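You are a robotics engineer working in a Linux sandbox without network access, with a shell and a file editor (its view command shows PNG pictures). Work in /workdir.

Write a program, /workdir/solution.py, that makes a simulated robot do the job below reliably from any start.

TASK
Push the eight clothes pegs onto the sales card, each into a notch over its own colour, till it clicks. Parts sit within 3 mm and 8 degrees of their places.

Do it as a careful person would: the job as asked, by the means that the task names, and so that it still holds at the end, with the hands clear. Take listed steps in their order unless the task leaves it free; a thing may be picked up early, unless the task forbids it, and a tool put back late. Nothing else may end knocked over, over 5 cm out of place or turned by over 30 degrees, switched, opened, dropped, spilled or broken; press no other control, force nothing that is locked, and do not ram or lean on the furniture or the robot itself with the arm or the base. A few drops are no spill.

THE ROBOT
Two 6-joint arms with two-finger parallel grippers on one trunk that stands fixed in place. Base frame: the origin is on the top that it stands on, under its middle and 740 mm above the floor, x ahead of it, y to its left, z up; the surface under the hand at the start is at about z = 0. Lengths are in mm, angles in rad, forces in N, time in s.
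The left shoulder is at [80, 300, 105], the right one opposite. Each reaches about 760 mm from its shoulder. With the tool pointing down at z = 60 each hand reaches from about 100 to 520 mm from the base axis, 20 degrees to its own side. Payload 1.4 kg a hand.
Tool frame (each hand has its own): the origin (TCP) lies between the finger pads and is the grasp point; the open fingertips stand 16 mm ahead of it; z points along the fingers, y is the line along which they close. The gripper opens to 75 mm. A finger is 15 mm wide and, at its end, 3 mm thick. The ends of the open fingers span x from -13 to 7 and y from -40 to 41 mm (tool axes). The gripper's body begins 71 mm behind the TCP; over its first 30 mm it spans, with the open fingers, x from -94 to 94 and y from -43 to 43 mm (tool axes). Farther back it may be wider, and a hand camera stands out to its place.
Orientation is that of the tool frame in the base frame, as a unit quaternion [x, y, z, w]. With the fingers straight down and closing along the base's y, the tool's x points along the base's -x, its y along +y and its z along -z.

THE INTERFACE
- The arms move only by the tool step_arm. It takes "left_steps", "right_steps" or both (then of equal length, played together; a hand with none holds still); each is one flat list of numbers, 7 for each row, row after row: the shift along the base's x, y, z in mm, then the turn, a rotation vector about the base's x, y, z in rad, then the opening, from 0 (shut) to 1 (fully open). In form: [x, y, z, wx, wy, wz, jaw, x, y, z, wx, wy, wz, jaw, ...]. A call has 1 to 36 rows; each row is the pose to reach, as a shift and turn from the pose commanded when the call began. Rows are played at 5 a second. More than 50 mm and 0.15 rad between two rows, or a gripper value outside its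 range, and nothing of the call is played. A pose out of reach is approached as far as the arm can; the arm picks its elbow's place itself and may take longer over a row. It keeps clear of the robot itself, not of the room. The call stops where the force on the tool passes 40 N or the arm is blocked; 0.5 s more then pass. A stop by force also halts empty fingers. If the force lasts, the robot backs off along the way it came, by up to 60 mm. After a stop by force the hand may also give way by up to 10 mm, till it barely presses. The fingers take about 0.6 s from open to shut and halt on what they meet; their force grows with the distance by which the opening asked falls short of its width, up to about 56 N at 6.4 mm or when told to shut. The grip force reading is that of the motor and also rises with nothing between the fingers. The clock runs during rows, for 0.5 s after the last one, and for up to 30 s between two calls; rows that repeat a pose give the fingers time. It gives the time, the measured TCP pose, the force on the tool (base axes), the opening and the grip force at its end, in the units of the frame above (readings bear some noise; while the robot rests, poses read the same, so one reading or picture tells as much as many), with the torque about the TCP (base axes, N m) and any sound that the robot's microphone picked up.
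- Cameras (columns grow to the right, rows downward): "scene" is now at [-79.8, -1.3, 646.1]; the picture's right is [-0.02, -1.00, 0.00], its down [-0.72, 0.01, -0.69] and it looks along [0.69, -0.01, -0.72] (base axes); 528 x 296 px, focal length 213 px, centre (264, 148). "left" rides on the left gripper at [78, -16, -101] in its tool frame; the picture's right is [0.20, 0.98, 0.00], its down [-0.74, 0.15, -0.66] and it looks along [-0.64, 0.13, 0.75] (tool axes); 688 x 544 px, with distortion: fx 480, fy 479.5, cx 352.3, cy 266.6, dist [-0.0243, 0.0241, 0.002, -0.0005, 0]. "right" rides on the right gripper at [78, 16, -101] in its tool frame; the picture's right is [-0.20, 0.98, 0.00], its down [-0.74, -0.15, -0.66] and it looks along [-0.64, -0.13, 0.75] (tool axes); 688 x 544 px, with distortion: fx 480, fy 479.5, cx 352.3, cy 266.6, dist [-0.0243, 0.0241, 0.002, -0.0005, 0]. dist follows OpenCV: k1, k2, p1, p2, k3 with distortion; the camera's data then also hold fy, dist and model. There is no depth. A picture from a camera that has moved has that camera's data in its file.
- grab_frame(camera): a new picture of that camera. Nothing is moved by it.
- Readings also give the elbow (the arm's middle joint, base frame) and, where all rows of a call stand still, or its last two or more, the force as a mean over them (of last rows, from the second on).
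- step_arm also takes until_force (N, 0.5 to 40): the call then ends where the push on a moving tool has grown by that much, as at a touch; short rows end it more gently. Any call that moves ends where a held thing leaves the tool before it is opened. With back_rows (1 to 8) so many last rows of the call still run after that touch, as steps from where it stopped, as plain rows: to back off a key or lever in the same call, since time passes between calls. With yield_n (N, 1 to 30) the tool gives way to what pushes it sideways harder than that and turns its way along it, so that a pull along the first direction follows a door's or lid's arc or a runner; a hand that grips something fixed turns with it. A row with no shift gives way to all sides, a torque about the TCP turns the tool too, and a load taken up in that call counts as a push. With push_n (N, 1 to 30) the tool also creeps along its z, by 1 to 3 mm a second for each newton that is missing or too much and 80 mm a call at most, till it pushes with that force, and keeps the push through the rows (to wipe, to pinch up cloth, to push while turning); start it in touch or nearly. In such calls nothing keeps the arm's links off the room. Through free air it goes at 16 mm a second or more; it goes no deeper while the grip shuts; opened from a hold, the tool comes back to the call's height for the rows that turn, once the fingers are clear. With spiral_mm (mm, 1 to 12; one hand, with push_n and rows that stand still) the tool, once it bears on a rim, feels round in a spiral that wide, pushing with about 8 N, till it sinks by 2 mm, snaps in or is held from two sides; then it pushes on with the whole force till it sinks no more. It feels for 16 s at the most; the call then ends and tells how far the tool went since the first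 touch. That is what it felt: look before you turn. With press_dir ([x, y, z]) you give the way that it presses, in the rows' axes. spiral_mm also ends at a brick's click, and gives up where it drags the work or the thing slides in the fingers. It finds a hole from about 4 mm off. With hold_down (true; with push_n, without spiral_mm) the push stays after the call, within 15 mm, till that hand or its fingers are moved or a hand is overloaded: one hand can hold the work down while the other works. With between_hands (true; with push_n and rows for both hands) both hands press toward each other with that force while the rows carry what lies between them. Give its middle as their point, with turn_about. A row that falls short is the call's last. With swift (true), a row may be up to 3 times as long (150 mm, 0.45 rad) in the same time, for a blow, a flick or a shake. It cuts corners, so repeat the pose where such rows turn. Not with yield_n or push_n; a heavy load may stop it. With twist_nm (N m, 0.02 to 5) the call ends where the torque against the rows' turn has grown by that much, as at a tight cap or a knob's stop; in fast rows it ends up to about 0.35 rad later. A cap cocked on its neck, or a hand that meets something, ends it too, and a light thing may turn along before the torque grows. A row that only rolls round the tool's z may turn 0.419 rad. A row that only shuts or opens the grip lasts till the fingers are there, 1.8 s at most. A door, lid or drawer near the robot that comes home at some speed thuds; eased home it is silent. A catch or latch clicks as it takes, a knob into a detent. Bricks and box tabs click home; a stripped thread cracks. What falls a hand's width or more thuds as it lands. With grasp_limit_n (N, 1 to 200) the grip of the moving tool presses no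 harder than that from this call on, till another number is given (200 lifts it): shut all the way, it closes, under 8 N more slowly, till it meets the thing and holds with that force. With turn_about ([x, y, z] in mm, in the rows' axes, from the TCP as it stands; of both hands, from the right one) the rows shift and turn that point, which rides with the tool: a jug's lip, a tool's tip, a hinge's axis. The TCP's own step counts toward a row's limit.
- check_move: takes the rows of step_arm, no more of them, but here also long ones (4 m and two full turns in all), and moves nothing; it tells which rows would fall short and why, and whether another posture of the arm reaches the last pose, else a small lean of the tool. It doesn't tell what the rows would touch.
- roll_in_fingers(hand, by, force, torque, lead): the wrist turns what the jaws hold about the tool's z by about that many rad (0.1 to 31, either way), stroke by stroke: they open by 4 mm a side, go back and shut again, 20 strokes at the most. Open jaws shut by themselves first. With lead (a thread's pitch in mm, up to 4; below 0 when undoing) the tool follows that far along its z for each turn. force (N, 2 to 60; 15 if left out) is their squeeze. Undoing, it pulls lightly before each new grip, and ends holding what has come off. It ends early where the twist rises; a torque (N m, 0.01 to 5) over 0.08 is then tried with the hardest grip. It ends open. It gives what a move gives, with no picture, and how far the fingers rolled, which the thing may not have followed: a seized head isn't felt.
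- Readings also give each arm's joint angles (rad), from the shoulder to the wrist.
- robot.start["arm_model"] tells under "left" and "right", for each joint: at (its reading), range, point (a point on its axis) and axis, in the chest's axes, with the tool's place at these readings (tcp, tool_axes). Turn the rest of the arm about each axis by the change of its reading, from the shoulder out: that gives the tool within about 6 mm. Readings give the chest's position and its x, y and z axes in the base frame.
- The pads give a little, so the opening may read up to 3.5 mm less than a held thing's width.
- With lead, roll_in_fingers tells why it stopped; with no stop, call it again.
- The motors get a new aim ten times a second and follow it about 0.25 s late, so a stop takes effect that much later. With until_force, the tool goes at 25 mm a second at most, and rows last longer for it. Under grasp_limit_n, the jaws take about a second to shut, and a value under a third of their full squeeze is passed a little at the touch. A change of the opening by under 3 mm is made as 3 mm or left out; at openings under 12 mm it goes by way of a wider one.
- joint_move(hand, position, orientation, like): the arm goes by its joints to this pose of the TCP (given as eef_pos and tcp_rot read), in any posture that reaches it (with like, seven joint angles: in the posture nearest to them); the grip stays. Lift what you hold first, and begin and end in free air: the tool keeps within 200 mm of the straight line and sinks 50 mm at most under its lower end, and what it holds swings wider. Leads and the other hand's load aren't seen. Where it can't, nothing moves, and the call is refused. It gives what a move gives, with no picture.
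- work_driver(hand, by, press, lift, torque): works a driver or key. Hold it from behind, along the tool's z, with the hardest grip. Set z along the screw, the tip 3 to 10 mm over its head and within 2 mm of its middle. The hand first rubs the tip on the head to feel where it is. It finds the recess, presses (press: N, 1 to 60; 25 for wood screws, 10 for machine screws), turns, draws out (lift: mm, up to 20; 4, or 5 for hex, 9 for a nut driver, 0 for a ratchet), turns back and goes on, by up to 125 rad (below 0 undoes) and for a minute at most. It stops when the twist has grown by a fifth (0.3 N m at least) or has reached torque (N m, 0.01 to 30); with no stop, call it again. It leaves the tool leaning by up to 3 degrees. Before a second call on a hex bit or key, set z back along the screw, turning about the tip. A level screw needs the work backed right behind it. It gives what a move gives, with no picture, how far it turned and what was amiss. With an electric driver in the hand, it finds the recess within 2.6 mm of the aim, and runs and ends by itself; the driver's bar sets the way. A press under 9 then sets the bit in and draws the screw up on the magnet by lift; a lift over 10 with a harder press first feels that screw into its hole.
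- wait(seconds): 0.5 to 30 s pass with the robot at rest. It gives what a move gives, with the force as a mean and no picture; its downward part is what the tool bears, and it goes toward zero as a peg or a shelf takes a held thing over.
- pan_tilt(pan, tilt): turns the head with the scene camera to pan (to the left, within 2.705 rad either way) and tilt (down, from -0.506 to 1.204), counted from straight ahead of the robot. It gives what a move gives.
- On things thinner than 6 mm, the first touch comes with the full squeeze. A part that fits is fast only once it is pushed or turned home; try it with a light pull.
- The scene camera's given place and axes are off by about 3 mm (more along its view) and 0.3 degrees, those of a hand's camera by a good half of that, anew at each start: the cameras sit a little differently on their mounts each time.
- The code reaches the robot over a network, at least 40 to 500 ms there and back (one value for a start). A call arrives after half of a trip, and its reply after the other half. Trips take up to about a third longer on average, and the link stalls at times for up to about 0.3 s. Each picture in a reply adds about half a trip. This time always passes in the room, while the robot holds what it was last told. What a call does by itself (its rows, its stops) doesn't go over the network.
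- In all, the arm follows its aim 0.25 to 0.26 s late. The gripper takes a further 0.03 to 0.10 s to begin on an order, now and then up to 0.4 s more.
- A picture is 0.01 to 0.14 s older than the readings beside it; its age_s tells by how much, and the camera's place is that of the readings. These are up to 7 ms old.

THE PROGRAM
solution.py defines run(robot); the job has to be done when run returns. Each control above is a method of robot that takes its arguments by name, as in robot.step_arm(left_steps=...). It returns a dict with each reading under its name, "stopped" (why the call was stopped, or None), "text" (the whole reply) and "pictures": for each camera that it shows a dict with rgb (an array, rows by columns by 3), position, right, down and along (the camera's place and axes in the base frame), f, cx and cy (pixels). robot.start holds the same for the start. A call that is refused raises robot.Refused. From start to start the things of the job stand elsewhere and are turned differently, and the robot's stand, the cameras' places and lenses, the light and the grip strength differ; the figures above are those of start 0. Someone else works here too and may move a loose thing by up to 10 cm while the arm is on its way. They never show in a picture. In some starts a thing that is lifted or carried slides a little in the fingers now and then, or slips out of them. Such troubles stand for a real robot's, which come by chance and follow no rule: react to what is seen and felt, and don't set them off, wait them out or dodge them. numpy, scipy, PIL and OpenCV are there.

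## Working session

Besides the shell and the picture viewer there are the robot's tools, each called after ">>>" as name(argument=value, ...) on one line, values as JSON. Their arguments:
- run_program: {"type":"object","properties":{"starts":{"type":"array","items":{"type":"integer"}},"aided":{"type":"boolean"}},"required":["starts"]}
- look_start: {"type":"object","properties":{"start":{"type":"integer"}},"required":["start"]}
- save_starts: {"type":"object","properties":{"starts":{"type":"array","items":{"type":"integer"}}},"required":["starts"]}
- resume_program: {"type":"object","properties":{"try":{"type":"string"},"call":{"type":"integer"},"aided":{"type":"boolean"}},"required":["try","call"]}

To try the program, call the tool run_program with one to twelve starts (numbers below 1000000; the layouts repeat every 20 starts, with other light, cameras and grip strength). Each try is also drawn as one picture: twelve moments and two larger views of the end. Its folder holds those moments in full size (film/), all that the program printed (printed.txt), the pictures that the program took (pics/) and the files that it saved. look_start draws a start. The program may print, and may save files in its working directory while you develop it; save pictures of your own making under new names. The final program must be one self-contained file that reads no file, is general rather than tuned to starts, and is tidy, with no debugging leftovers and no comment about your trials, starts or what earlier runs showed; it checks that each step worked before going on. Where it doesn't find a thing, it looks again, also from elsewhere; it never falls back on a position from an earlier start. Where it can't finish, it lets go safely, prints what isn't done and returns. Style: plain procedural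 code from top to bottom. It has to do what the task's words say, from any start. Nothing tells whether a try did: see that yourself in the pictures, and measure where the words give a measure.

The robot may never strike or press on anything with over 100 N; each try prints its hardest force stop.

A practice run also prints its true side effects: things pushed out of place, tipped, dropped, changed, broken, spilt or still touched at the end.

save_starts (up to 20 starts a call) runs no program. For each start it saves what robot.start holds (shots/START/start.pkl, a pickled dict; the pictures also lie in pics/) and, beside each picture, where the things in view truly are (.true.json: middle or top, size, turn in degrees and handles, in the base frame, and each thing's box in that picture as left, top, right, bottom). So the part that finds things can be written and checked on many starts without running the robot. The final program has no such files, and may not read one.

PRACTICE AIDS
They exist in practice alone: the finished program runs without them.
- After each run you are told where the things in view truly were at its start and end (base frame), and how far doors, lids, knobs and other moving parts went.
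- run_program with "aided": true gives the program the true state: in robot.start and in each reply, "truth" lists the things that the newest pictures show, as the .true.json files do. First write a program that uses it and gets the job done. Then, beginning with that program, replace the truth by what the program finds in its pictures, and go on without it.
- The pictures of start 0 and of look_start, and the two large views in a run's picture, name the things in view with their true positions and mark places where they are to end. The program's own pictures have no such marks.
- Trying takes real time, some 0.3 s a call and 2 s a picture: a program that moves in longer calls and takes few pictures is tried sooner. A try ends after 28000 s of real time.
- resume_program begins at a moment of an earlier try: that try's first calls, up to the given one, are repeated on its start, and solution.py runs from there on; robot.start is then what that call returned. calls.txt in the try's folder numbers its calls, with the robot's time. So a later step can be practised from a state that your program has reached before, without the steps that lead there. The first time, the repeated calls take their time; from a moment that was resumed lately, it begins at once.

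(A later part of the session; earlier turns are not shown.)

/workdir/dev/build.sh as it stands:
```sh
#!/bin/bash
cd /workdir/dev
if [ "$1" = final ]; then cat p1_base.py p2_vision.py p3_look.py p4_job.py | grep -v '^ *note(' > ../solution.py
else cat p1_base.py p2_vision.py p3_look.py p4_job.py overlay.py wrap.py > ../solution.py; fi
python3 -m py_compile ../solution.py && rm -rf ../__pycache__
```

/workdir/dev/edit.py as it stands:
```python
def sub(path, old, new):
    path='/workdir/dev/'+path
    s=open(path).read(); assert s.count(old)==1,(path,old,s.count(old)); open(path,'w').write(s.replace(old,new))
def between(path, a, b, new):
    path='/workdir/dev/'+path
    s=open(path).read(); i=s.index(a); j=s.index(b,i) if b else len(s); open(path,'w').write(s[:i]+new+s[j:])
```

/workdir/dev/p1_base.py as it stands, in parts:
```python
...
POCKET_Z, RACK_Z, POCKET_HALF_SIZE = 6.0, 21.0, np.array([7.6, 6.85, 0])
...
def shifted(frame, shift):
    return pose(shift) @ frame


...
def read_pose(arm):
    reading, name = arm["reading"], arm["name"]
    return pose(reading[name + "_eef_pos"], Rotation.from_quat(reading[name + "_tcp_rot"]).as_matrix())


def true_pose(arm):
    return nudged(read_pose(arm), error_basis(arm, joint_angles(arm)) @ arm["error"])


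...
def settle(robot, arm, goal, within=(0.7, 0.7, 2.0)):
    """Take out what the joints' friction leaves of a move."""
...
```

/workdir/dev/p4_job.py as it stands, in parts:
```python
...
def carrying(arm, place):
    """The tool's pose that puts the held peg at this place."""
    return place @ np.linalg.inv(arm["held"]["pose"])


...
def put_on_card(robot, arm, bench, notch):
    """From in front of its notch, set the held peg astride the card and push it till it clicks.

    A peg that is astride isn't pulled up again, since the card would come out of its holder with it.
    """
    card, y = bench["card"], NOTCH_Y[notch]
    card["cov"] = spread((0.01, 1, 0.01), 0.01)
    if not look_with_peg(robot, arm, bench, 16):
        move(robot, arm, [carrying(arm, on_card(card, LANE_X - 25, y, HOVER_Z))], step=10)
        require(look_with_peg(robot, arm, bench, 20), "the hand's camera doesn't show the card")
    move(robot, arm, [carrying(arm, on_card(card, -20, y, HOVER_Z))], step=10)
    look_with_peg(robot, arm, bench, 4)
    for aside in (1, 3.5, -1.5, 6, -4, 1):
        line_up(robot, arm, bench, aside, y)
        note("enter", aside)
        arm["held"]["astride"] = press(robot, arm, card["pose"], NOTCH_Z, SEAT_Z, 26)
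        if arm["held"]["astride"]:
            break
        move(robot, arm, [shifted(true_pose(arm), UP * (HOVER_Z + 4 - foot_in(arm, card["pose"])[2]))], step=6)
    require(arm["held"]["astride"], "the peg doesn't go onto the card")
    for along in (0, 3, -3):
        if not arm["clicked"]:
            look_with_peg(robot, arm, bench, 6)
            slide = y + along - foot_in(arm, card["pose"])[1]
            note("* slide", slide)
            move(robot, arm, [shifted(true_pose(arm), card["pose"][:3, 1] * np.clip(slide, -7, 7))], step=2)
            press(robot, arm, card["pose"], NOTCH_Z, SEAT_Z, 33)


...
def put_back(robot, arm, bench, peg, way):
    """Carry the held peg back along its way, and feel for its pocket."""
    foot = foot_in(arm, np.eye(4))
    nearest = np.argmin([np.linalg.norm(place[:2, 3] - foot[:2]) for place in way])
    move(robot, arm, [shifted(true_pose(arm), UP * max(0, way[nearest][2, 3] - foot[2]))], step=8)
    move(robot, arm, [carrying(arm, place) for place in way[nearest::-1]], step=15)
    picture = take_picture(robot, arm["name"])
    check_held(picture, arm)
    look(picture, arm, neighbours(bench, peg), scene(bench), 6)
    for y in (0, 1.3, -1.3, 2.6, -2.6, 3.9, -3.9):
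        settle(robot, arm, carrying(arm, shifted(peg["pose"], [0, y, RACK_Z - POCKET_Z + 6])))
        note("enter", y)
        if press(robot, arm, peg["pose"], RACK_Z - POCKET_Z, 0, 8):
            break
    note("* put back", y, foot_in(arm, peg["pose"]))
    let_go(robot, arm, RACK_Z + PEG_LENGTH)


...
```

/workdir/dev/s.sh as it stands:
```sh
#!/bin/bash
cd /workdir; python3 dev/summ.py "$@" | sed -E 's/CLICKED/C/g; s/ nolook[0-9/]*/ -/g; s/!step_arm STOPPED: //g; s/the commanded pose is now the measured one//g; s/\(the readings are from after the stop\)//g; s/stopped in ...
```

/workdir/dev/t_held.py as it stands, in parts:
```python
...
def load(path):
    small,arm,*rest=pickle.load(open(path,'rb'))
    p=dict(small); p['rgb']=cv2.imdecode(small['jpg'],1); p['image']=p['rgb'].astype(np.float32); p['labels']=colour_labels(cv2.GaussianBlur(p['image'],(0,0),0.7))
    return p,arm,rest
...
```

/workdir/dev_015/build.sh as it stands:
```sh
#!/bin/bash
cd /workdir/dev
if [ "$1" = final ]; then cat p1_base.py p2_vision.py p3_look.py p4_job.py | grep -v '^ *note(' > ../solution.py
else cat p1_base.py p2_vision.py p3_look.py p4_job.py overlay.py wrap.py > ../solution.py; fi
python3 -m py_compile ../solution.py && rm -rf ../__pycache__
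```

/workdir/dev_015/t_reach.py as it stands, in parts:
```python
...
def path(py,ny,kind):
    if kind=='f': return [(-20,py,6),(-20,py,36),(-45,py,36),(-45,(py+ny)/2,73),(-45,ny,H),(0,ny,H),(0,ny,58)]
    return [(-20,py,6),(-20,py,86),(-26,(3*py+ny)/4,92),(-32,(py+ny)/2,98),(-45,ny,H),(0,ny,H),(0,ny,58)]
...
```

>>> run_program(starts=[34,22], aided=true)

```text
start 34: the program ran to its end; ended at 981 s after 598 calls; force stops 0; side effects: none; picture: runs/021_start34/film.png
truly, at the start (base frame, mm): clothes peg middle [240.0, 134.0, 42.0], turned -90.0 degrees; clothes peg middle [240.0, -292.0, 42.0], turned -90.0 degrees; clothes peg middle [240.0, 218.0, 42.0], turned -90.0 degrees; clothes peg middle [240.0, 176.0, 42.0], turned -90.0 degrees; clothes peg middle [240.0, 92.0, 42.0], turned -90.0 degrees; clothes peg middle [240.0, -376.0, 42.0], turned -90.0 degrees; clothes peg middle [240.0, -334.0, 42.0], turned -90.0 degrees; leaflet middle [515.0, -131.0, 133.0], turned -93.0 degrees; sales card middle [260.0, -100.0, 55.0], turned -90.0 degrees; sales card carton middle [630.0, -620.0, 70.0], turned -93.0 degrees
truly, at the end (base frame, mm): clothes peg middle [260.0, -5.0, 97.0], turned -90.0 degrees; clothes peg middle [260.0, -31.0, 97.0], turned -91.0 degrees; clothes peg middle [260.0, -59.0, 97.0], turned -90.0 degrees; clothes peg middle [260.0, -113.0, 97.0], turned -90.0 degrees; clothes peg middle [260.0, -86.0, 97.0], turned -90.0 degrees; clothes peg middle [260.0, -139.0, 97.0], turned -89.0 degrees; clothes peg middle [260.0, -166.0, 97.0], turned -90.0 degrees; clothes peg middle [260.0, -193.0, 97.0], turned -89.0 degrees; sales card carton middle [630.0, -620.0, 70.0], turned -93.0 degrees
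Notch 1: injected at hover
Notch 8: injected at hover
Notch 2: injected at hover
Notch 7: injected at hover
Notch 3: injected at hover
All eight pegs have clicked home.

start 22: the program ran to its end; ended at 1029 s after 623 calls; force stops 0; side effects: none; picture: runs/021_start22/film.png
truly, at the start (base frame, mm): clothes peg middle [190.0, 134.0, 42.0], turned -90.0 degrees; clothes peg middle [190.0, -292.0, 42.0], turned -90.0 degrees; clothes peg middle [190.0, 218.0, 42.0], turned -90.0 degrees; clothes peg middle [190.0, 176.0, 42.0], turned -90.0 degrees; clothes peg middle [190.0, 92.0, 42.0], turned -90.0 degrees; clothes peg middle [190.0, -376.0, 42.0], turned -90.0 degrees; clothes peg middle [190.0, -334.0, 42.0], turned -90.0 degrees; leaflet middle [403.0, -240.0, 133.0], turned -81.0 degrees; sales card middle [210.0, -100.0, 55.0], turned -90.0 degrees; sales card carton middle [580.0, -620.0, 70.0], turned -93.0 degrees
truly, at the end (base frame, mm): clothes peg middle [208.0, -195.0, 97.0], turned -90.0 degrees; clothes peg middle [205.0, -267.0, 26.0], turned -90.0 degrees; clothes peg middle [208.0, -114.0, 97.0], turned -89.0 degrees; clothes peg middle [208.0, -87.0, 97.0], turned -90.0 degrees; clothes peg middle [208.0, -141.0, 98.0], turned -89.0 degrees; clothes peg middle [202.0, -338.0, 28.0], turned 13.0 degrees; clothes peg middle [208.0, -5.0, 97.0], turned -90.0 degrees; leaflet middle [403.0, -240.0, 133.0], turned -81.0 degrees; sales card carton middle [580.0, -620.0, 70.0], turned -93.0 degrees
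Notch 1: injected at hover
Notch 8: injected at hover
Notch 2: injected at hover
Notch 2: stopped in row 7 (right hand): the held thing left the tool; the commanded pose is now the measured one
Notch 2: no yellow peg is in sight and within reach
Notch 7: no yellow peg is in sight and within reach
Notch 7: no yellow peg is in sight and within reach
Notch 7: no yellow peg is in sight and within reach
Notch 3: injected at hover
Notch 3: the hand's camera doesn't show the peg
Notch 3: the hand's camera doesn't show the peg
Notch 6: the hand's camera doesn't show the peg
Notch 6: injected at hover
Not done: notches [2, 3, 7], counted from the left.
```

```bash
cd /workdir; W=900 dev/s.sh runs/021_start34 runs/021_start22 | sed -E 's/ x=(-?[0-9.]+) (MISSED|STUCK) n[0-9]+ L[^ ]+ / \1:\2/g; s/MISSED/M/g'
```

```text
## runs/021_start34
[6] 0l A22 FAILED injected at hover e(1.2,-0.1,0.1)t0 0:STUCK(-0.7,0.2,0.6) * put back 0 [-0.7  0.2  0.6]
[42] 0l B18 - e(-1.0,0.1,0.4)t0 x=1 C n13 L18.7/18.87 (-1.3,93.,64.2) s37/39
[78] 7r B18 - FAILED injected at hover e(0.3,-3.7,-0.7)t0 0:M(2.3,-0.4,15.5) e(0.3,-3.7,-0.7)t0 1.3:STUCK(-0.6,0.6,1.9) * put back 1.3 [-0.6  0.6  1.9]
[122] 7r A10 e(0.5,-0.1,-1.3)t1 1:M(-0.2,-95.8,97.) e(2.9,-0.6,-1.2)t2 3.5:M(5.2,-95.1,95.7) e(1.5,-0.5,-1.5)t2 -1.5:M(-2.,-94.,98.6) e(1.9,-0.8,-1.4)t1 6:M(5.9,-94.9,96.4) e(1.8,-0.8,-1.6)t1 -4:M(-4.3,-95.3,97.7) e(2.1,0.3,-1.9)t3 1:STUCK(0.4,-94.,66.2) * slide -0.09786553765736983 C n8 L24.1/23.18 (-0.7,-94.,58.4) s38/39
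[243] 1r B18 FAILED injected at hover - e(2.3,-3.7,1.9)t0 0:STUCK(-1.6,0.2,1.9) * put back 0 [-1.6  0.2  1.9]
[276] 1r B26 - e(1.9,-3.0,1.1)t1 1:STUCK(-0.4,68.9,67.4) * slide -0.648312914544988 C n8 L20.0/21.28 (0.2,68.3,60.3) s39/39
[329] 6r A10 FAILED injected at hover e(1.3,-3.1,1.0)t1 0:M(-1.,0.1,16.6) e(1.3,-3.1,1.0)t1 1.3:STUCK(-1.2,0.9,2.3) * put back 1.3 [-1.2  0.9  2.3]
[370] 6r A14 e(2.5,0.3,-0.7)t2 x=1 C n16 L20.1/18.66 (0.2,-66.,63.3) s38/39
[410] 2l B18 - FAILED injected at hover e(2.6,0.5,0.5)t0 0:STUCK(-1.2,-0.5,2.3) * put back 0 [-1.2 -0.5  2.3]
[449] 2l B26 - e(2.7,0.1,-1.0)t2 x=1 C n13 L16.1/16.71 (0.7,39.1,61.2) s30/32
[489] 5r A22 e(1.4,-0.2,0.1)t1 x=1 C n14 L14.7/15.78 (1.2,-38.9,61.7) s35/51
[528] 3l B22 - e(0.4,0.0,-1.4)t1 x=1 C n11 L12.7/15.28 (0.2,13.2,60.6) s31/31
[560] 4r A18 e(0.3,-0.1,-0.9)t2 x=1 C n15 L14.4/15.39 (1.4,-12.1,60.4) s31/48
## runs/021_start22
[6] 0r B10 FAILED injected at hover e(-0.5,-2.0,0.0)t0 0:STUCK(-0.9,-0.2,-0.) * put back 0 [-0.9 -0.2 -0. ]
[46] 0r B10 e(0.1,-1.3,0.6)t1 x=1 C n12 L12.5/12.27 (-0.1,94.7,62.5) s36/36
[81] 7r A26 FAILED injected at hover e(-1.3,2.1,0.3)t1 0:M(0.5,0.3,19.3) e(-1.3,2.1,0.3)t1 1.3:M(0.3,1.6,17.4) e(-1.3,2.1,0.3)t1 -1.3:STUCK(-0.4,-0.6,5.5) * put back -1.3 [-0.4 -0.6  5.5]
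[134] 7l B34 - - e(2.8,0.9,-1.1)t1 x=1 C n19 L18.2/18.25 (3.1,-94.4,60.4) s39/40
[176] 1r A6 shoulder FAILED injected at hover e(0.3,-3.4,0.3)t1 0:M(-2.2,0.7,16.5) e(0.3,-3.4,0.3)t1 1.3:M(-1.2,1.,18.2) e(0.3,-3.4,0.3)t1 -1.3:M(-1.7,-0.9,17.5) e(0.3,-3.4,0.3)t1 2.6:M(-0.2,2.6,18.6) e(0.3,-3.4,0.3)t1 -2.6:M(-2.1,-2.,18.) e(0.3,-3.4,0.3)t1 3.9:M(-1.7,3.9,17.6) e(0.3,-3.4,0.3)t1 -3.9:M(-0.5,-3.8,18.1) * put back -3.9 [-0.5 -3.8 18.1]
[251] 1r B10 stopped in row 7 (right hand): the held thing left the tool;  ['stopped in row 7 (right hand): the held thing left the tool; '] FAILED stopped in row 7 (right hand): the held thing left the tool; 
[317] 2l B18 - FAILED injected at hover - e(-1.1,2.5,0.4)t1 0:M(0.1,-0.2,17.1) e(-1.1,2.5,0.4)t1 1.3:M(-0.1,0.7,19.1) e(-1.1,2.5,0.4)t1 -1.3:M(-2.3,-0.7,17.9) e(-1.1,2.5,0.4)t1 2.6:M(-1.1,3.3,17.5) e(-1.1,2.5,0.4)t1 -2.6:M(1.1,-2.8,20.1) e(-1.1,2.5,0.4)t1 3.9:M(0.4,2.9,19.2) e(-1.1,2.5,0.4)t1 -3.9:M(-0.4,-3.7,18.6) * put back -3.9 [-0.4 -3.7 18.6]
[397] 2l B18 - FAILED the hand's camera doesn't show the peg clamp
[417] 2l B18 - FAILED the hand's camera doesn't show the peg clamp
[437] 5l B26 FAILED the hand's camera doesn't show the peg clamp
[457] 5l B30 - - FAILED injected at hover - e(-1.6,2.4,-0.2)t1 0:M(-0.,-0.4,16.6) e(-1.6,2.4,-0.2)t1 1.3:STUCK(-1.3,0.8,0.9) * put back 1.3 [-1.3  0.8  0.9]
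[506] 5r A26 e(0.4,-1.0,-0.3)t0 x=1 C n12 L9.1/10.44 (1.6,-41.3,61.6) s34/51
[545] 3l B18 - e(0.1,0.5,0.4)t0 x=1 C n12 L14.7/15.72 (0.8,14.,62.) s31/36
[580] 4r A14 e(1.5,-0.7,-2.0)t1 x=1 C n15 L15.3/15.69 (-0.,-14.4,60.2) s32/39
```

```bash
cd /workdir; awk '/^\[(12[2-9]|1[3-9][0-9]|2[0-3][0-9])\]/' runs/021_start34/notes.txt | grep "push\|enter\|unload" | cut -c1-100 | sed 's/  */ /g' | awk '{printf "%s | ", $0} /unload/{print ""}' | sed 's/push //g' | cut -c1-900;  awk '/^\[(25[1-9]|26[0-9])\]/' runs/021_start22/notes.txt | grep -v settle | cut -c1-170 | head
```

```text
[148] enter 1 | [149] [ 1.8 -94.4 105.3] 0.5 [1.88, 1.04, 1.75] | [150] [ 1. -95.9 100.5] 0.6 [1.2, 1.05, 1.18] | [151] [ 1.8 -95.4 95.8] 0.8 [1.19, 1.64, 2.0] | [152] [ 2.1 -95.2 95.6] 4.5 [1.19, 0.83, 5.88] | [153] [ 2.2 -95.2 95.5] 8.4 [0.4, 0.5, 8.28] | [154] unload missed [ -0.2 -95.8 97. ] [-1.2, -0.3, -1.7] | 
[163] enter 3.5 | [164] [ 3.5 -94.4 105.3] 0.4 [1.81, 0.02, 1.1] | [165] [ 4.3 -94.5 99.6] 0.0 [1.84, 0.3, 1.34] | [166] [ 4.4 -94.4 95.5] 0.6 [1.83, 0.72, 1.89] | [167] [ 5.7 -94.4 95.4] 4.3 [0.86, 0.04, 6.01] | [168] [ 7.3 -94.5 95.3] 8.1 [0.38, 0.25, 9.0] | [169] unload missed [ 5.2 -95.1 95.7] [0.3, -0.3, -1.0] | 
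[175] enter -1.5 | [176] [ -1.1 -93.6 107.1] 2.0 [0.49, 0.97, 0.91] | [177] [ -2. -94. 102.1] 2.1 [0.28, 0.07, 1.04] | [178] [ -2.6 -94.3 96.1] 1.3 [1.4, 0.49, 0.8] | [179] [ -1.2 -93.7 95.5] 4.8 [1.82, 0.57, 4.76] | [180] [ -0.4 -93.6 95.2] 8.5 [1.12, 0.38, 7.75] | [181] unload missed [ -2. -94. 98.6] [-1.1, -1.0, 0.0] | 
[186] enter 6 | [187] [ 8.2 -93.8 105.6] 0.0 [1.5, 0.29, 1.27] | [188] [ 7.2 -93.4 100.4] 0.0 [1.4, 0.15, 1.12] | [189] [ 6.9 -94.3 95.8] 0.2 [1.32, 0.67, 1.48] | [190] [ 8. -94.4 95.7] 3.9 [1.46, 0.53, 4.98] | [191] [ 10. -94. 95.3] 7.6 [0.44, 0.35, 8.71] | [192] unload missed [ 5.9 -94.9 96.4] [-1.2, -0.1, -1.1] | 
[196] enter -4 | [197] [ -3.8 -94.6 104.8] 0.3 [1.47, 0.39, 1.33] | [198] [ -3.5 -95. 99.9] 0.4 [0.65, 0.75, 0.71] | [199] [ -3.6 -95. 95.7] 1.0 [0.96, 0.41, 2.02] | [200] [ -2.1 -94.4 95.6] 4.8 [-0.35, -0.01, 4.25] | [201] [ -0.5 -94.7 95. ] 8.4 [0.42, 0.06, 7.51] | [202] unload missed [ -4.3 -95.3 97.7] [-0.4, 0.1, 0.6] | 
[210] enter 1 | [211] [ 2.1 -93.6 106.1] 0.8 [1.31, 0.32, 1.21] | [212] [ 1.6 -94.7 100.4] 0.2 [1.04, 1.23, 1.03] | [213] [ 2.6 -94. 95.6] 0.4 [0.83, 0.6, 1.04] | [214] [ 3.1 -93.9 90.7] 0.5 [1.07, 0.85, 1.2] | [215] [ 2.9 -93.7 87.4] 1.7 [1.21, 0.82, 1.47] | [216] [ 2.8 -93.7 86.4] 4.8 [-0.8, -0.31, 2.03] | [217] [ 0.4 -93.9 83.6] 6.6 [-0.63, 0.04, 4.46] | [218] [ -0.2 -93.9 80.6] 8.2 [0.57, 0.49, 8.23] | [219] [ -0.1 -94.6 74.8] 7.6 [-0.99, -0.06, 7.42] | [220] [ -0.5 -94.2 73.9] 10.7 [-0.12, 0.63, 11.73] | [221] [ -0.2 -94.3 73.5] 14.3 [0.17, 0.22, 15.41] | [222] [ -0.6 -94. 72.6] 17.5 [-0.66, -0.26, 18.0] | [223] [ -0.4 -94.3 72.1] 21.0 [-0.97, 0.27, 20.94] | [224] [ 0.2 -95.1 63.7] 18.5 [0.36, 0.56, 18.41] | [225] [ -0. -95.1 63. ] 21.7 [-0.53, 0.18, 21.86] | [226] [ -0.5 -94.8 61. ] 24.1 [-0.97, -0.92, 22.32] | [227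] [ -1.9 -95.7 59.3] 26.6 [-0.98, -1.54, 25.65] | [228] unload stuc
[231] [ -1.5 -94. 62.1] 2.7 [0.14, -0.42, 2.06] | [232] [ -1.4 -93.7 61.1] 5.8 [0.01, -0.3, 6.76] | [233] [ -1.5 -93.9 60.9] 9.6 [-1.24, -1.07, 8.6] | [234] [ -1.3 -94.3 60.7] 13.4 [-0.78, -0.56, 12.38] | [235] [ -1.4 -94.6 60.8] 17.4 [-1.58, -1.05, 16.0] | [236] [ -1.4 -94.5 60.5] 21.1 [-0.63, 0.02, 21.2] | [237] [ -1.9 -94.9 58.5] 23.5 [-0.93, -0.29, 22.52] | [238] [ -1.8 -94.9 54.2] 24.1 [-1.08, -0.13, 23.18] | [239] unload clicked [ -0.7 -94. 58.4] [0.0, -0.6, -0.4] | 
[251] ===== 1 right [ 190.8 -311.     6. ] B 10.0
[253] look right True [(97, 103)] [-1.2  1.4 -0. ] [ 5.8 -0.8 -3.3] 
[256] look right True [(82, 95), (0, 0)] [-1.5 -0.4  0.2] [ 0.2 -5.6 -1.6] 
[258] look right True [(73, 90), (0, 0)] [-0.1  0.1  0. ] [-0.5 -2.6  0.9] 
[261] gripped 15.1 [ 0.   0.   0.  -0.6  0.4 -1. ]
[263] held True (61, 74) [ 0.8  0.5 -0.5] [ 0.1  0.6 -0.6]
[264] step_arm STOPPED: stopped in row 7 (right hand): the held thing left the tool; the commanded pose is now the measured one ['stopped in row 7 (right hand): the held 
[264] FAILED stopped in row 7 (right hand): the held thing left the tool; the commanded pose is now the measured one
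```

```bash
cd /workdir; sed -n '261,270p' runs/021_start22/calls.txt | tr '\n' ';'; ls runs/021_start22/pics | awk -F_ '$1>=245 && $1<=275' | grep png | tr '\n' ' '; python3 dev/t_held.py runs/021_start22 263; python3 - <<'EOF'
import sys; sys.path.insert(0,'/workdir/dev')
from t_held import *
p,arm,rest=load('/workdir/runs/021_start22/in_263_held.pkl')
print([(t['centre'],t['tilt']) for t in rest[-1] if t['name']=='clothes peg'])
print(true_pose(arm)[:3,3], read_pose(arm)[:3,3], arm['reading']['right_gripper_force'])
cv2.imwrite('/tmp/a.png',np.rot90(p['rgb'],2)[...,::-1])
EOF
```

```text
261 447.3 s step_arm;262 449.2 s step_arm;263 449.5 s grab_frame;264 451.7 s step_arm;265 453.4 s step_arm;266 455.8 s step_arm;267 463.1 s step_arm;268 464.6 s pan_tilt;269 464.8 s grab_frame;270 466.3 s pan_tilt;True (62, 74) [ 0.8  0.5 -0.5  0.1  0.6 -0.6]
est centre [ 190.6 -305.    81.1] axis [0.1 1.4]
(np.float64(13.504803539009657), [187.0, -292.0, 81.0], 1)
[([210.0, -195.0, 97.0], 0), ([187.0, -292.0, 81.0], 1), ([190.0, -418.0, 42.0], 0), ([202.0, -337.0, 28.0], 90), ([210.0, -5.0, 97.0], 0)]
[ 191.6 -304.4  107.5] [ 187.3 -296.6  109.9] 55.5
```

```bash
cd /workdir/dev; cat > e1.py <<'EOF'
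from edit import *
sub('p4_job.py','for aside in (1, 3.5, -1.5, 6, -4, 1):','for aside in (1, 3.5, -1.5, 1, 6, -4, 2, -0.5, 4.5, -2.5):')
sub('p4_job.py','''    for y in (0, 1.3, -1.3, 2.6, -2.6, 3.9, -3.9):
        settle(robot, arm, carrying(arm, shifted(peg["pose"], [0, y, RACK_Z - POCKET_Z + 6])))''','''    for x, y in sorted(itertools.product((0, 3, -3), 1.3 * np.arange(-3, 4)), key=np.linalg.norm):
        settle(robot, arm, carrying(arm, shifted(peg["pose"], [x, y, RACK_Z - POCKET_Z + 6])))''')
EOF
python3 e1.py; rm e1.py; ./build.sh
```

```text
(no output)
```

>>> run_program(starts=[40,41,42,43,46,48,49,50,54,56])

```text
start 40: the program ran to its end; ended at 449 s after 311 calls; force stops 0; side effects: none; picture: runs/022_start40/film.png
truly, at the start (base frame, mm): clothes peg middle [240.0, 234.0, 42.0], turned -90.0 degrees; clothes peg middle [240.0, -192.0, 42.0], turned -90.0 degrees; clothes peg middle [240.0, 318.0, 42.0], turned -90.0 degrees; clothes peg middle [240.0, -318.0, 42.0], turned -90.0 degrees; clothes peg middle [240.0, 276.0, 42.0], turned -90.0 degrees; clothes peg middle [240.0, 192.0, 42.0], turned -90.0 degrees; clothes peg middle [240.0, -276.0, 42.0], turned -90.0 degrees; clothes peg middle [240.0, -234.0, 42.0], turned -90.0 degrees; leaflet middle [538.0, -126.0, 133.0], turned -82.0 degrees; sales card carton middle [630.0, -520.0, 70.0], turned -93.0 degrees; sales card middle [260.0, 0.0, 55.0], turned -90.0 degrees
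truly, at the end (base frame, mm): clothes peg middle [258.0, 95.0, 97.0], turned -90.0 degrees; clothes peg middle [258.0, -68.0, 97.0], turned -90.0 degrees; clothes peg middle [258.0, 41.0, 97.0], turned -90.0 degrees; clothes peg middle [258.0, 13.0, 97.0], turned -89.0 degrees; clothes peg middle [258.0, -13.0, 97.0], turned -90.0 degrees; clothes peg middle [258.0, -40.0, 97.0], turned -90.0 degrees; clothes peg middle [258.0, 68.0, 97.0], turned -91.0 degrees; clothes peg middle [258.0, -95.0, 97.0], turned -90.0 degrees; sales card carton middle [630.0, -520.0, 70.0], turned -93.0 degrees
Not done: notches [3], counted from the left.

start 41: the program ran to its end; ended at 528 s after 375 calls; force stops 0; side effects: none; picture: runs/022_start41/film.png
truly, at the start (base frame, mm): clothes peg middle [290.0, 234.0, 42.0], turned -90.0 degrees; clothes peg middle [290.0, -192.0, 42.0], turned -90.0 degrees; clothes peg middle [290.0, 318.0, 42.0], turned -90.0 degrees; clothes peg middle [290.0, -318.0, 42.0], turned -90.0 degrees; clothes peg middle [290.0, 276.0, 42.0], turned -90.0 degrees; clothes peg middle [290.0, 192.0, 42.0], turned -90.0 degrees; clothes peg middle [290.0, -276.0, 42.0], turned -90.0 degrees; clothes peg middle [290.0, -234.0, 42.0], turned -90.0 degrees; leaflet middle [508.0, 26.0, 133.0], turned -100.0 degrees; sales card middle [310.0, 0.0, 55.0], turned -90.0 degrees; sales card carton middle [680.0, -520.0, 70.0], turned -93.0 degrees
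truly, at the end (base frame, mm): clothes peg middle [308.0, 95.0, 97.0], turned -90.0 degrees; clothes peg middle [308.0, -68.0, 97.0], turned -89.0 degrees; clothes peg middle [221.0, 80.0, 6.0], turned -161.0 degrees; clothes peg middle [308.0, -13.0, 97.0], turned -89.0 degrees; clothes peg middle [308.0, 14.0, 97.0], turned -92.0 degrees; clothes peg middle [308.0, -41.0, 97.0], turned -92.0 degrees; clothes peg middle [308.0, 69.0, 97.0], turned -91.0 degrees; clothes peg middle [308.0, -95.0, 97.0], turned -89.0 degrees
Not done: notches [3], counted from the left.

start 42: the program ran to its end; ended at 445 s after 316 calls; force stops 0; side effects: none; picture: runs/022_start42/film.png
truly, at the start (base frame, mm): clothes peg middle [190.0, 134.0, 42.0], turned -90.0 degrees; clothes peg middle [190.0, -292.0, 42.0], turned -90.0 degrees; clothes peg middle [190.0, 218.0, 42.0], turned -90.0 degrees; clothes peg middle [190.0, 176.0, 42.0], turned -90.0 degrees; clothes peg middle [190.0, 92.0, 42.0], turned -90.0 degrees; clothes peg middle [190.0, -376.0, 42.0], turned -90.0 degrees; clothes peg middle [190.0, -334.0, 42.0], turned -90.0 degrees; leaflet middle [403.0, -240.0, 133.0], turned -81.0 degrees; sales card middle [210.0, -100.0, 55.0], turned -90.0 degrees; sales card carton middle [580.0, -620.0, 70.0], turned -93.0 degrees
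truly, at the end (base frame, mm): clothes peg middle [212.0, -195.0, 97.0], turned -89.0 degrees; clothes peg middle [212.0, -167.0, 98.0], turned -90.0 degrees; clothes peg middle [212.0, -59.0, 97.0], turned -91.0 degrees; clothes peg middle [212.0, -114.0, 97.0], turned -88.0 degrees; clothes peg middle [212.0, -86.0, 97.0], turned -90.0 degrees; clothes peg middle [212.0, -140.0, 97.0], turned -90.0 degrees; clothes peg middle [212.0, -33.0, 97.0], turned -90.0 degrees; clothes peg middle [212.0, -5.0, 98.0], turned -90.0 degrees; leaflet middle [403.0, -240.0, 133.0], turned -81.0 degrees; sales card carton middle [580.0, -620.0, 70.0], turned -93.0 degrees
All eight pegs have clicked home.

start 43: the program ran to its end; ended at 459 s after 314 calls; force stops 0; side effects: none; picture: runs/022_start43/film.png
truly, at the start (base frame, mm): clothes peg middle [290.0, 184.0, 42.0], turned -90.0 degrees; clothes peg middle [290.0, -242.0, 42.0], turned -90.0 degrees; clothes peg middle [290.0, 268.0, 42.0], turned -90.0 degrees; clothes peg middle [290.0, -368.0, 42.0], turned -90.0 degrees; clothes peg middle [290.0, 226.0, 42.0], turned -90.0 degrees; clothes peg middle [290.0, 142.0, 42.0], turned -90.0 degrees; clothes peg middle [290.0, -326.0, 42.0], turned -90.0 degrees; clothes peg middle [290.0, -284.0, 42.0], turned -90.0 degrees; leaflet middle [605.0, -189.0, 133.0], turned -80.0 degrees; sales card middle [310.0, -50.0, 55.0], turned -90.0 degrees; sales card carton middle [680.0, -570.0, 70.0], turned -93.0 degrees
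truly, at the end (base frame, mm): clothes peg middle [309.0, 45.0, 98.0], turned -90.0 degrees; clothes peg middle [309.0, 17.0, 97.0], turned -90.0 degrees; clothes peg middle [309.0, -90.0, 97.0], turned -90.0 degrees; clothes peg middle [309.0, -63.0, 97.0], turned -90.0 degrees; clothes peg middle [309.0, -36.0, 97.0], turned -91.0 degrees; clothes peg middle [309.0, -9.0, 97.0], turned -90.0 degrees; clothes peg middle [309.0, -118.0, 97.0], turned -91.0 degrees; clothes peg middle [309.0, -145.0, 97.0], turned -90.0 degrees
All eight pegs have clicked home.

start 46: the program ran to its end; ended at 532 s after 329 calls; force stops 0; side effects: none; picture: runs/022_start46/film.png
truly, at the start (base frame, mm): clothes peg middle [240.0, 184.0, 42.0], turned -90.0 degrees; clothes peg middle [240.0, -242.0, 42.0], turned -90.0 degrees; clothes peg middle [240.0, 268.0, 42.0], turned -90.0 degrees; clothes peg middle [240.0, -368.0, 42.0], turned -90.0 degrees; clothes peg middle [240.0, 226.0, 42.0], turned -90.0 degrees; clothes peg middle [240.0, 142.0, 42.0], turned -90.0 degrees; clothes peg middle [240.0, -326.0, 42.0], turned -90.0 degrees; clothes peg middle [240.0, -284.0, 42.0], turned -90.0 degrees; leaflet middle [499.0, 39.0, 133.0], turned -104.0 degrees; sales card middle [260.0, -50.0, 55.0], turned -90.0 degrees; sales card carton middle [630.0, -570.0, 70.0], turned -93.0 degrees
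truly, at the end (base frame, mm): clothes peg middle [258.0, 45.0, 97.0], turned -90.0 degrees; clothes peg middle [258.0, 18.0, 97.0], turned -91.0 degrees; clothes peg middle [258.0, -90.0, 97.0], turned -89.0 degrees; clothes peg middle [258.0, -64.0, 97.0], turned -90.0 degrees; clothes peg middle [258.0, -36.0, 97.0], turned -90.0 degrees; clothes peg middle [258.0, -9.0, 97.0], turned -92.0 degrees; clothes peg middle [258.0, -118.0, 97.0], turned -90.0 degrees; clothes peg middle [258.0, -144.0, 97.0], turned -91.0 degrees; sales card carton middle [630.0, -570.0, 70.0], turned -93.0 degrees
All eight pegs have clicked home.

start 48: the program ran to its end; ended at 540 s after 354 calls; force stops 0; side effects: none; picture: runs/022_start48/film.png
truly, at the start (base frame, mm): clothes peg middle [290.0, 134.0, 42.0], turned -90.0 degrees; clothes peg middle [290.0, -292.0, 42.0], turned -90.0 degrees; clothes peg middle [290.0, 218.0, 42.0], turned -90.0 degrees; clothes peg middle [290.0, 176.0, 42.0], turned -90.0 degrees; clothes peg middle [290.0, 92.0, 42.0], turned -90.0 degrees; clothes peg middle [290.0, -376.0, 42.0], turned -90.0 degrees; clothes peg middle [290.0, -334.0, 42.0], turned -90.0 degrees; sales card middle [310.0, -100.0, 55.0], turned -90.0 degrees; leaflet middle [518.0, -88.0, 133.0], turned -86.0 degrees; sales card carton middle [680.0, -620.0, 70.0], turned -93.0 degrees
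truly, at the end (base frame, mm): clothes peg middle [308.0, -6.0, 97.0], turned -91.0 degrees; clothes peg middle [308.0, -168.0, 97.0], turned -89.0 degrees; clothes peg middle [308.0, -59.0, 97.0], turned -92.0 degrees; clothes peg middle [308.0, -113.0, 97.0], turned -89.0 degrees; clothes peg middle [308.0, -87.0, 97.0], turned -89.0 degrees; clothes peg middle [308.0, -141.0, 97.0], turned -89.0 degrees; clothes peg middle [308.0, -33.0, 97.0], turned -89.0 degrees; clothes peg middle [308.0, -195.0, 97.0], turned -90.0 degrees
All eight pegs have clicked home.

start 49: the program ran to its end; ended at 512 s after 317 calls; force stops 0; side effects: none; picture: runs/022_start49/film.png
truly, at the start (base frame, mm): clothes peg middle [190.0, 134.0, 42.0], turned -90.0 degrees; clothes peg middle [190.0, -292.0, 42.0], turned -90.0 degrees; clothes peg middle [190.0, 218.0, 42.0], turned -90.0 degrees; clothes peg middle [190.0, 176.0, 42.0], turned -90.0 degrees; clothes peg middle [190.0, 92.0, 42.0], turned -90.0 degrees; clothes peg middle [190.0, -376.0, 42.0], turned -90.0 degrees; clothes peg middle [190.0, -334.0, 42.0], turned -90.0 degrees; leaflet middle [492.0, 7.0, 133.0], turned -78.0 degrees; sales card carton middle [580.0, -620.0, 70.0], turned -93.0 degrees; sales card middle [210.0, -100.0, 55.0], turned -90.0 degrees
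truly, at the end (base frame, mm): clothes peg middle [211.0, -195.0, 97.0], turned -90.0 degrees; clothes peg middle [211.0, -167.0, 97.0], turned -90.0 degrees; clothes peg middle [211.0, -59.0, 97.0], turned -90.0 degrees; clothes peg middle [211.0, -114.0, 97.0], turned -90.0 degrees; clothes peg middle [211.0, -86.0, 97.0], turned -90.0 degrees; clothes peg middle [211.0, -140.0, 97.0], turned -91.0 degrees; clothes peg middle [211.0, -33.0, 97.0], turned -90.0 degrees; clothes peg middle [211.0, -5.0, 97.0], turned -91.0 degrees; sales card carton middle [580.0, -620.0, 70.0], turned -93.0 degrees
All eight pegs have clicked home.

start 50: the program ran to its end; ended at 495 s after 324 calls; force stops 0; side effects: none; picture: runs/022_start50/film.png
truly, at the start (base frame, mm): clothes peg middle [290.0, 84.0, 42.0], turned -90.0 degrees; clothes peg middle [290.0, -342.0, 42.0], turned -90.0 degrees; clothes peg middle [290.0, 168.0, 42.0], turned -90.0 degrees; clothes peg middle [290.0, 126.0, 42.0], turned -90.0 degrees; clothes peg middle [290.0, 42.0, 42.0], turned -90.0 degrees; clothes peg middle [290.0, -384.0, 42.0], turned -90.0 degrees; sales card middle [310.0, -150.0, 55.0], turned -90.0 degrees; leaflet middle [588.0, -141.0, 133.0], turned -82.0 degrees
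truly, at the end (base frame, mm): clothes peg middle [308.0, -55.0, 97.0], turned -90.0 degrees; clothes peg middle [308.0, -217.0, 98.0], turned -90.0 degrees; clothes peg middle [308.0, -109.0, 97.0], turned -90.0 degrees; clothes peg middle [308.0, -162.0, 97.0], turned -90.0 degrees; clothes peg middle [308.0, -137.0, 97.0], turned -91.0 degrees; clothes peg middle [308.0, -190.0, 97.0], turned -89.0 degrees; clothes peg middle [308.0, -82.0, 97.0], turned -90.0 degrees; clothes peg middle [308.0, -244.0, 97.0], turned -90.0 degrees; sales card middle [309.0, -150.0, 55.0], turned -90.0 degrees
All eight pegs have clicked home.

start 54: the program ran to its end; ended at 535 s after 315 calls; force stops 0; side effects: none; picture: runs/022_start54/film.png
truly, at the start (base frame, mm): clothes peg middle [240.0, 134.0, 42.0], turned -90.0 degrees; clothes peg middle [240.0, -292.0, 42.0], turned -90.0 degrees; clothes peg middle [240.0, 218.0, 42.0], turned -90.0 degrees; clothes peg middle [240.0, 176.0, 42.0], turned -90.0 degrees; clothes peg middle [240.0, 92.0, 42.0], turned -90.0 degrees; clothes peg middle [240.0, -376.0, 42.0], turned -90.0 degrees; clothes peg middle [240.0, -334.0, 42.0], turned -90.0 degrees; leaflet middle [515.0, -131.0, 133.0], turned -93.0 degrees; sales card middle [260.0, -100.0, 55.0], turned -90.0 degrees; sales card carton middle [630.0, -620.0, 70.0], turned -93.0 degrees
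truly, at the end (base frame, mm): clothes peg middle [262.0, -5.0, 97.0], turned -91.0 degrees; clothes peg middle [262.0, -32.0, 97.0], turned -91.0 degrees; clothes peg middle [262.0, -59.0, 97.0], turned -90.0 degrees; clothes peg middle [262.0, -114.0, 97.0], turned -90.0 degrees; clothes peg middle [262.0, -87.0, 97.0], turned -90.0 degrees; clothes peg middle [262.0, -141.0, 97.0], turned -90.0 degrees; clothes peg middle [262.0, -168.0, 97.0], turned -90.0 degrees; clothes peg middle [262.0, -194.0, 97.0], turned -90.0 degrees; sales card carton middle [630.0, -620.0, 70.0], turned -93.0 degrees
All eight pegs have clicked home.

start 56: the program ran to its end; ended at 558 s after 372 calls; force stops 0; side effects: none; picture: runs/022_start56/film.png
truly, at the start (base frame, mm): clothes peg middle [240.0, 284.0, 42.0], turned -90.0 degrees; clothes peg middle [240.0, -142.0, 42.0], turned -90.0 degrees; clothes peg middle [240.0, 368.0, 42.0], turned -90.0 degrees; clothes peg middle [240.0, -268.0, 42.0], turned -90.0 degrees; clothes peg middle [240.0, 326.0, 42.0], turned -90.0 degrees; clothes peg middle [240.0, 242.0, 42.0], turned -90.0 degrees; clothes peg middle [240.0, -226.0, 42.0], turned -90.0 degrees; clothes peg middle [240.0, -184.0, 42.0], turned -90.0 degrees; leaflet middle [514.0, 58.0, 133.0], turned -91.0 degrees; sales card middle [260.0, 50.0, 55.0], turned -90.0 degrees; sales card carton middle [630.0, -470.0, 70.0], turned -93.0 degrees
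truly, at the end (base frame, mm): clothes peg middle [262.0, 144.0, 97.0], turned -90.0 degrees; clothes peg middle [262.0, -17.0, 97.0], turned -90.0 degrees; clothes peg middle [262.0, 11.0, 97.0], turned -91.0 degrees; clothes peg middle [263.0, 38.0, 97.0], turned -91.0 degrees; clothes peg middle [262.0, 64.0, 97.0], turned -89.0 degrees; clothes peg middle [262.0, 92.0, 97.0], turned -90.0 degrees; clothes peg middle [262.0, 119.0, 97.0], turned -90.0 degrees; clothes peg middle [262.0, -44.0, 97.0], turned -90.0 degrees; sales card carton middle [630.0, -470.0, 70.0], turned -93.0 degrees
Not done: notches [5], counted from the left.
```

```bash
cd /workdir; W=900 dev/s.sh runs/022_start{40,41,56}; echo; dev/s.sh runs/022_start{42,43,46,48,49,50,54} | grep "##\|MISS\|STUCK\|noheld\|FAIL\|clamp\|shoulder\|None"
```

```text
## runs/022_start40
[6] 0l A14  x=1 C n15 L17.3/17.1 (-0.4,95.2,62.2) s36/39
[46] 7r A14  x=1 C n15 L19.0/19.61 (0.2,-95.,61.5) s34/43
[89] 1r B22 - -  x=1 C n11 L10.8/10.08 (0.,68.3,63.4) s39/39
[124] 6r A18  x=1 C n17 L24.4/24.26 (-0.1,-67.7,60.8) s39/41
[168] 2l B14 -  x=1 C n16 L23.3/23.66 (-0.2,39.9,58.5) s29/32
[206] 5l B18 -  x=1 C n15 L21.3/21.64 (-0.5,-41.5,58.7) s36/37
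[241] 3r B14 -  x=1 C n12 L16.7/15.87 (0.2,11.8,62.2) s34/34
[274] 4l B18 -  x=1 C n16 L24.2/26.27 (-0.3,-14.7,58.7) - s28/29
## runs/022_start41
[6] 0l A18  x=1 C n13 L16.2/17.33 (-0.3,94.5,62.3) s36/39
[50] 7r A18  x=1 C n17 L25.9/27.36 (-0.9,-95.1,60.) s36/39
[94] 1r B26 -  x=1 C n12 L12.3/12.93 (-0.2,67.9,60.7) s40/40
[126] 6r A18  x=1 C n13 L18.3/18.28 (-0.9,-68.,62.) s32/39
[165] 2l A18  x=1 STUCK n18 L28.1/26.9 (0.2,39.3,57.8) * slide 0.3252831508486338 STUCK n13 L33.9/36.52 (-9.6,40.,56.) * slide 2.9955871436564294 STUCK n13 L34.7/35.46 (-10.,42.9,57.6) * slide -4.159083916010104 STUCK n13 L34.4/37.7 (-9.4,38.7,55.6) s0/49
[254] 5l A26  x=1 C n15 L22.4/22.7 (-1.,-41.9,61.5) s39/39
[297] 3l A18  x=1 C n13 L18.7/19.36 (-0.9,15.,66.3) s32/41
[334] 4r A18  x=1 C n12 L14.9/15.12 (-1.2,-13.5,61.5) s38/39
## runs/022_start56
[6] 0l B18  x=1 C n17 L20.8/20.08 (0.8,93.8,63.7) s36/39
[46] 7r A18  x=1 C n13 L13.3/13.41 (1.5,-95.2,61.4) s38/39
[89] 1r B30 -  x=1 C n12 L12.9/13.75 (1.1,68.3,63.9) s41/41
[121] 6r A22  x=1 C n13 L16.3/17.12 (0.2,-67.1,62.3) s39/39
[154] 2l A14  x=1 C n17 L20.9/20.42 (-0.4,40.1,62.4) s40/41
[191] 5l B14 -  x=1 C n11 L11.8/11.93 (-0.8,-39.8,61.6) s38/39
[221] 3l B14 - - -  x=1 C n11 L9.8/11.99 (-0.6,12.3,61.6) s30/32
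[256] 4r B18 - noheld16/68 -  x=1 MISSED n3 L6.3/5.89 (0.6,-13.1,106.2) - - -  x=3.5 MISSED n4 L6.5/5.73 (4.4,-11.9,97.4) - - noheld31/90 -  x=-1.5 STUCK n17 L27.7/27.36 (-2.4,-15.4,60.7) noheld19/85 - * slide 1.8821507093406122 STUCK n13 L33.4/32.89 (-2.4,-15.1,60.8) noheld16/84 - * slide 4.560025750133761 STUCK n13 L33.7/33.33 (-3.3,-14.8,60.6) noheld21/84 - * slide -1.668522264721238 STUCK n13 L33.4/33.28 (-2.6,-14.9,60.5) - s18/22

## runs/022_start42
[264] 4r A14  x=1 MISSED n5 L6.9/7.48 (0.8,-14.1,96.6)  x=3.5 C n16 L18.9/19.27 (1.3,-13.6,60.3) s30/47
## runs/022_start43
## runs/022_start46
[156] 2l A26  x=1 STUCK n16 L26.3/27.23 (-0.4,43.8,67.2) * slide -5.151654554170271 C n8 L19.8/21.14 (5.1,41.4,62.3) s28/39
[291] 4r B10 noheld33/78 -  x=1 C n16 L20.9/20.09 (-0.9,-12.5,61.4) s18/25
## runs/022_start48
## runs/022_start49
## runs/022_start50
## runs/022_start54
```

```bash
cd /workdir; cat > dev/pp.sh <<'EOF'
#!/bin/bash
# pp.sh run first last : compact push log
awk -v a=$2 -v b=$3 '{n=substr($1,2)+0} n>=a && n<=b' /workdir/runs/$1/notes.txt | grep -v "settle\|hover miss" | sed -E 's/ +/ /g; s/\[ /[/g; s/ \]/]/g; s/^\[[0-9]+\] push (\[[^]]*\]) ([0-9.]+) \[.*, (-?[0-9]+)\.[0-9]*\]/P\1\2/; s/true$//' | awk '/^P/{printf "%s ", substr($0,2); p=1; next} {if(p)print ""; p=0; print substr($0,1,170)}'
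EOF
chmod +x dev/pp.sh; dev/pp.sh 022_start41 172 215; echo; dev/pp.sh 022_start56 256 320; grep seated runs/022_start40/notes.txt
```

```text
[173] gripped 11.2 [-0. 0. 0. 0.1 -0.3 -1.1]
[175] held True (66, 72) [-0.4 0.4 -0.4] [0.1 -1.3 -0.2]
[177] held True (47, 67) [0.3 0.3 0.1] [0.6 -0.3 0.1]
[177] look left True [(231, 236)] [0.1 0. -0.1] [0.4 0.5 -0.4] held centre [-44.8 40.5 146.6] 
[179] held True (56, 62) [-1.7 -5.7 -0.9] [-6.8 2. 2.1]
[179] look left True [(229, 227)] [-0.1 -0. -0.3] [-1.3 -1.2 0.5] held centre [-18.7 40.5 147.1] 
[182] held True (58, 61) [-0. -0.5 -0.] [-0.6 0.1 0.2]
[182] look left True [(176, 172)] [0.1 -0.1 0.] [0.2 -0.3 0.5] held centre [1.6 40.3 147.2] 
[183] held True (57, 61) [0. 0.1 -0.] [0.1 -0. -0.]
[183] look left True [(176, 172)] [0. -0. 0.] [-0. -0. 0.] held centre [1.6 40.3 147.2] 
[183] enter 1
[1.9 40.7 103.8]0.0 [2. 40.3 100.6]1.5 [0.2 42.3 90.7]0.2 [0.4 40.2 82.4]0.0 [0.7 40. 73.9]0.0 [0.9 39.9 65.4]0.0 [0.1 40.3 56.8]0.0 [-0.2 40. 55.7]2.4 [0.1 40.3 55.3]5.1 [0.3 40.2 54.9]7.9 [0.7 40.6 54.4]10.6 [0.5 40.6 54.1]13.4 [0.7 40.5 53.7]16.2 [0.6 40.5 53.4]19.0 [0.7 40.6 52.8]21.7 [-0.3 42. 50.7]23.7 [-1. 42.6 47.6]25.3 [-1.1 42.1 47.2]28.1 
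[202] unload stuck [0.2 39.3 57.8] [-1.7, 2.4, -0.9]
[203] held True (28, 45) [0.5 6.2 1.2] [7.1 -0.5 -2.4]
[203] look left True [(215, 219)] [-0.1 -2.3 0.1] [-3.6 1.3 -0.1] held centre [-7.7 40.6 94.1] 
[203] * slide 0.3252831508486338
[-9. 40.1 56.]2.0 [-8.4 40.5 55.3]4.7 [-8.8 40. 54.9]7.5 [-8.2 40.5 54.5]10.4 [-8.4 40.7 54.1]13.2 [-8.5 40.6 53.8]16.0 [-8.3 40.9 53.5]18.9 [-9. 41.9 52.1]21.3 [-9.8 42.6 48.6]22.8 [-10.1 42.9 47.5]25.3 [-10. 43. 47.2]28.1 
[256] look left True [(42, 49)] [0.3 -0.2 0.4] [0.8 0.1 -0.5] 
[256] seated (30, 32) [0.2 0.5 0.1] [0.1 -0.1 -1.1]
[256] ===== 4 right [239.9 -275.8 6.] B 18.0
[260] look right True [(76, 93)] [-0.3 0.1 0.] [-0.2 -0.3 0.1] 
[262] look right True [(69, 93)] [-0.1 0.1 0.] [-0. 0.1 0.2] 
[264] gripped 15.1 [-0. 0. 0. -0.5 0.2 -0.5]
[266] held True (69, 89) [-0.1 1. -0.1] [1.1 3.2 -0.8]
[268] held True (69, 89) [-0.1 0.3 -0.4] [0.3 0.2 -0.4]
[268] look right True [(37, 41)] [0.2 -0.1 -0.1] [-0.1 1.2 0.5] held centre [-45.5 -12.2 147.9] 
[270] held True (48, 68) [0.2 -0.5 0.8] [-0.7 -0. 0.6]
[270] look right True [(24, 35)] [-0. 0.1 -0.1] [-1.1 0.5 0.1] held centre [-21.5 -12.6 145.7] 
[272] held True (47, 87) [-1.8 6.3 -0.6] [7.6 2.3 -2.9]
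[272] look right False [(0, 0)] [0. 0. 0.] [0. 0. 0.] held centre [-0.2 -17.4 146.4] 
[274] held False (16, 68) [0. 0. 0.] [0. 0. 0.]
[274] look right False [(0, 0)] [0. 0. 0.] [0. 0. 0.] held centre [1.5 -13.1 144.4] 
[274] enter 1
[1.6 -13.6 103.2]1.0 [1.6 -13.4 102.9]3.6 [0.9 -13.1 102.7]6.3 
[278] unload missed [0.6 -13.1 106.2] [-0.7, -1.7, -1.4]
[282] held True (42, 60) [1.9 -6.5 0.5] [-7.8 -2.5 2.7]
[282] look right False [(2, 2)] [0. 0. 0.] [0. 0. 0.] held centre [4.9 -9.5 146.7] 
[285] held True (41, 57) [-0. -0.2 -0.] [-0.3 -0.3 0.2]
[285] look right False [(0, 0)] [0. 0. 0.] [0. 0. 0.] held centre [4.5 -12.9 146.1] 
[287] held True (37, 53) [0.4 -1. -0.1] [-1.3 -0.3 0.4]
[287] look right False [(0, 0)] [0. 0. 0.] [0. 0. 0.] held centre [3.3 -12.6 145.9] 
[288] enter 3.5
[4.3 -12.2 101.9]0.0 [4.7 -11.4 97.]1.0 [4.4 -11.2 96.6]3.6 [5.2 -11.6 96.5]6.5 
[293] unload missed [4.4 -11.9 97.4] [0.0, 0.2, -1.0]
[296] held True (46, 83) [-1.6 5.3 -0.6] [6.8 2. -1.7]
[296] look right False [(0, 0)] [0. 0. 0.] [0. 0. 0.] held centre [-2.3 -17.3 143.7] 
[299] held True (43, 94) [-0.1 2.6 0.1] [3. 0.7 -1.1]
[299] look right False [(0, 0)] [0. 0. 0.] [0. 0. 0.] held centre [-2.5 -15.4 145.4] 
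[301] held False (31, 90) [0. 0. 0.] [0. 0. 0.]
[301] look right False [(0, 0)] [0. 0. 0.] [0. 0. 0.] held centre [-1.2 -14.3 146.2] 
[301] enter -1.5
[-1.2 -14.8 101.9]0.0 [-1.4 -15.4 93.5]0.0 [-0.7 -14.9 85.]0.0 [-0.8 -15.2 76.7]0.0 [-0.9 -15. 70.2]0.5 [-1.2 -14.3 65.7]1.7 [-1.4 -14.3 65.]4.2 [-1.2 -15. 64.2]6.7 [-1.1 -16.1 62.6]9.0 [-0.8 -17.1 59.7]10.8 [-1. -16.7 59.3]13.4 [-0.8 -16.7 58.7]16.0 [-0.5 -16.9 58.4]18.7 [-0.6 -16.8 58.3]21.5 [-0.8 -18.5 55.1]23.2 [-1.1 -19.2 52.2]25.0 [-1.7 -18.9 51.8]27.7 
[319] unload stuck [-2.4 -15.4 60.7] [-0.2, -1.0, -0.3]
[320] held False (19, 85) [0. 0. 0.] [0. 0. 0.]
[320] look right False [(0, 0)] [0. 0. 0.] [0. 0. 0.] held centre [-2.2 -15.3 96.7] 
[320] * slide 1.8821507093406122
[46] seated (36, 39) [-0.3 -0.   0.2] [-0.   0.4 -1.6]
[89] seated (34, 43) [ 0.2  0.4 -0.7] [ 0.1 -0.2  2.2]
[124] seated (39, 39) [-0.3  0.1 -0.2] [-0.1  0.6 -0.3]
[168] seated (39, 41) [ 0.   0.2 -0.5] [ 0.1 -0.4  0.1]
[206] seated (29, 32) [ 0.9 -1.1  0.1] [-0.2 -0.7 -3.7]
[241] seated (36, 37) [0.4 0.4 0.2] [ 0.2 -0.2 -1.6]
[274] seated (34, 34) [-0.2  0.3 -0.1] [ 0.1  0.1 -0.5]
[310] seated (28, 29) [ 0.6 -0.6  0.1] [-0.2 -0.6 -1.2]
```

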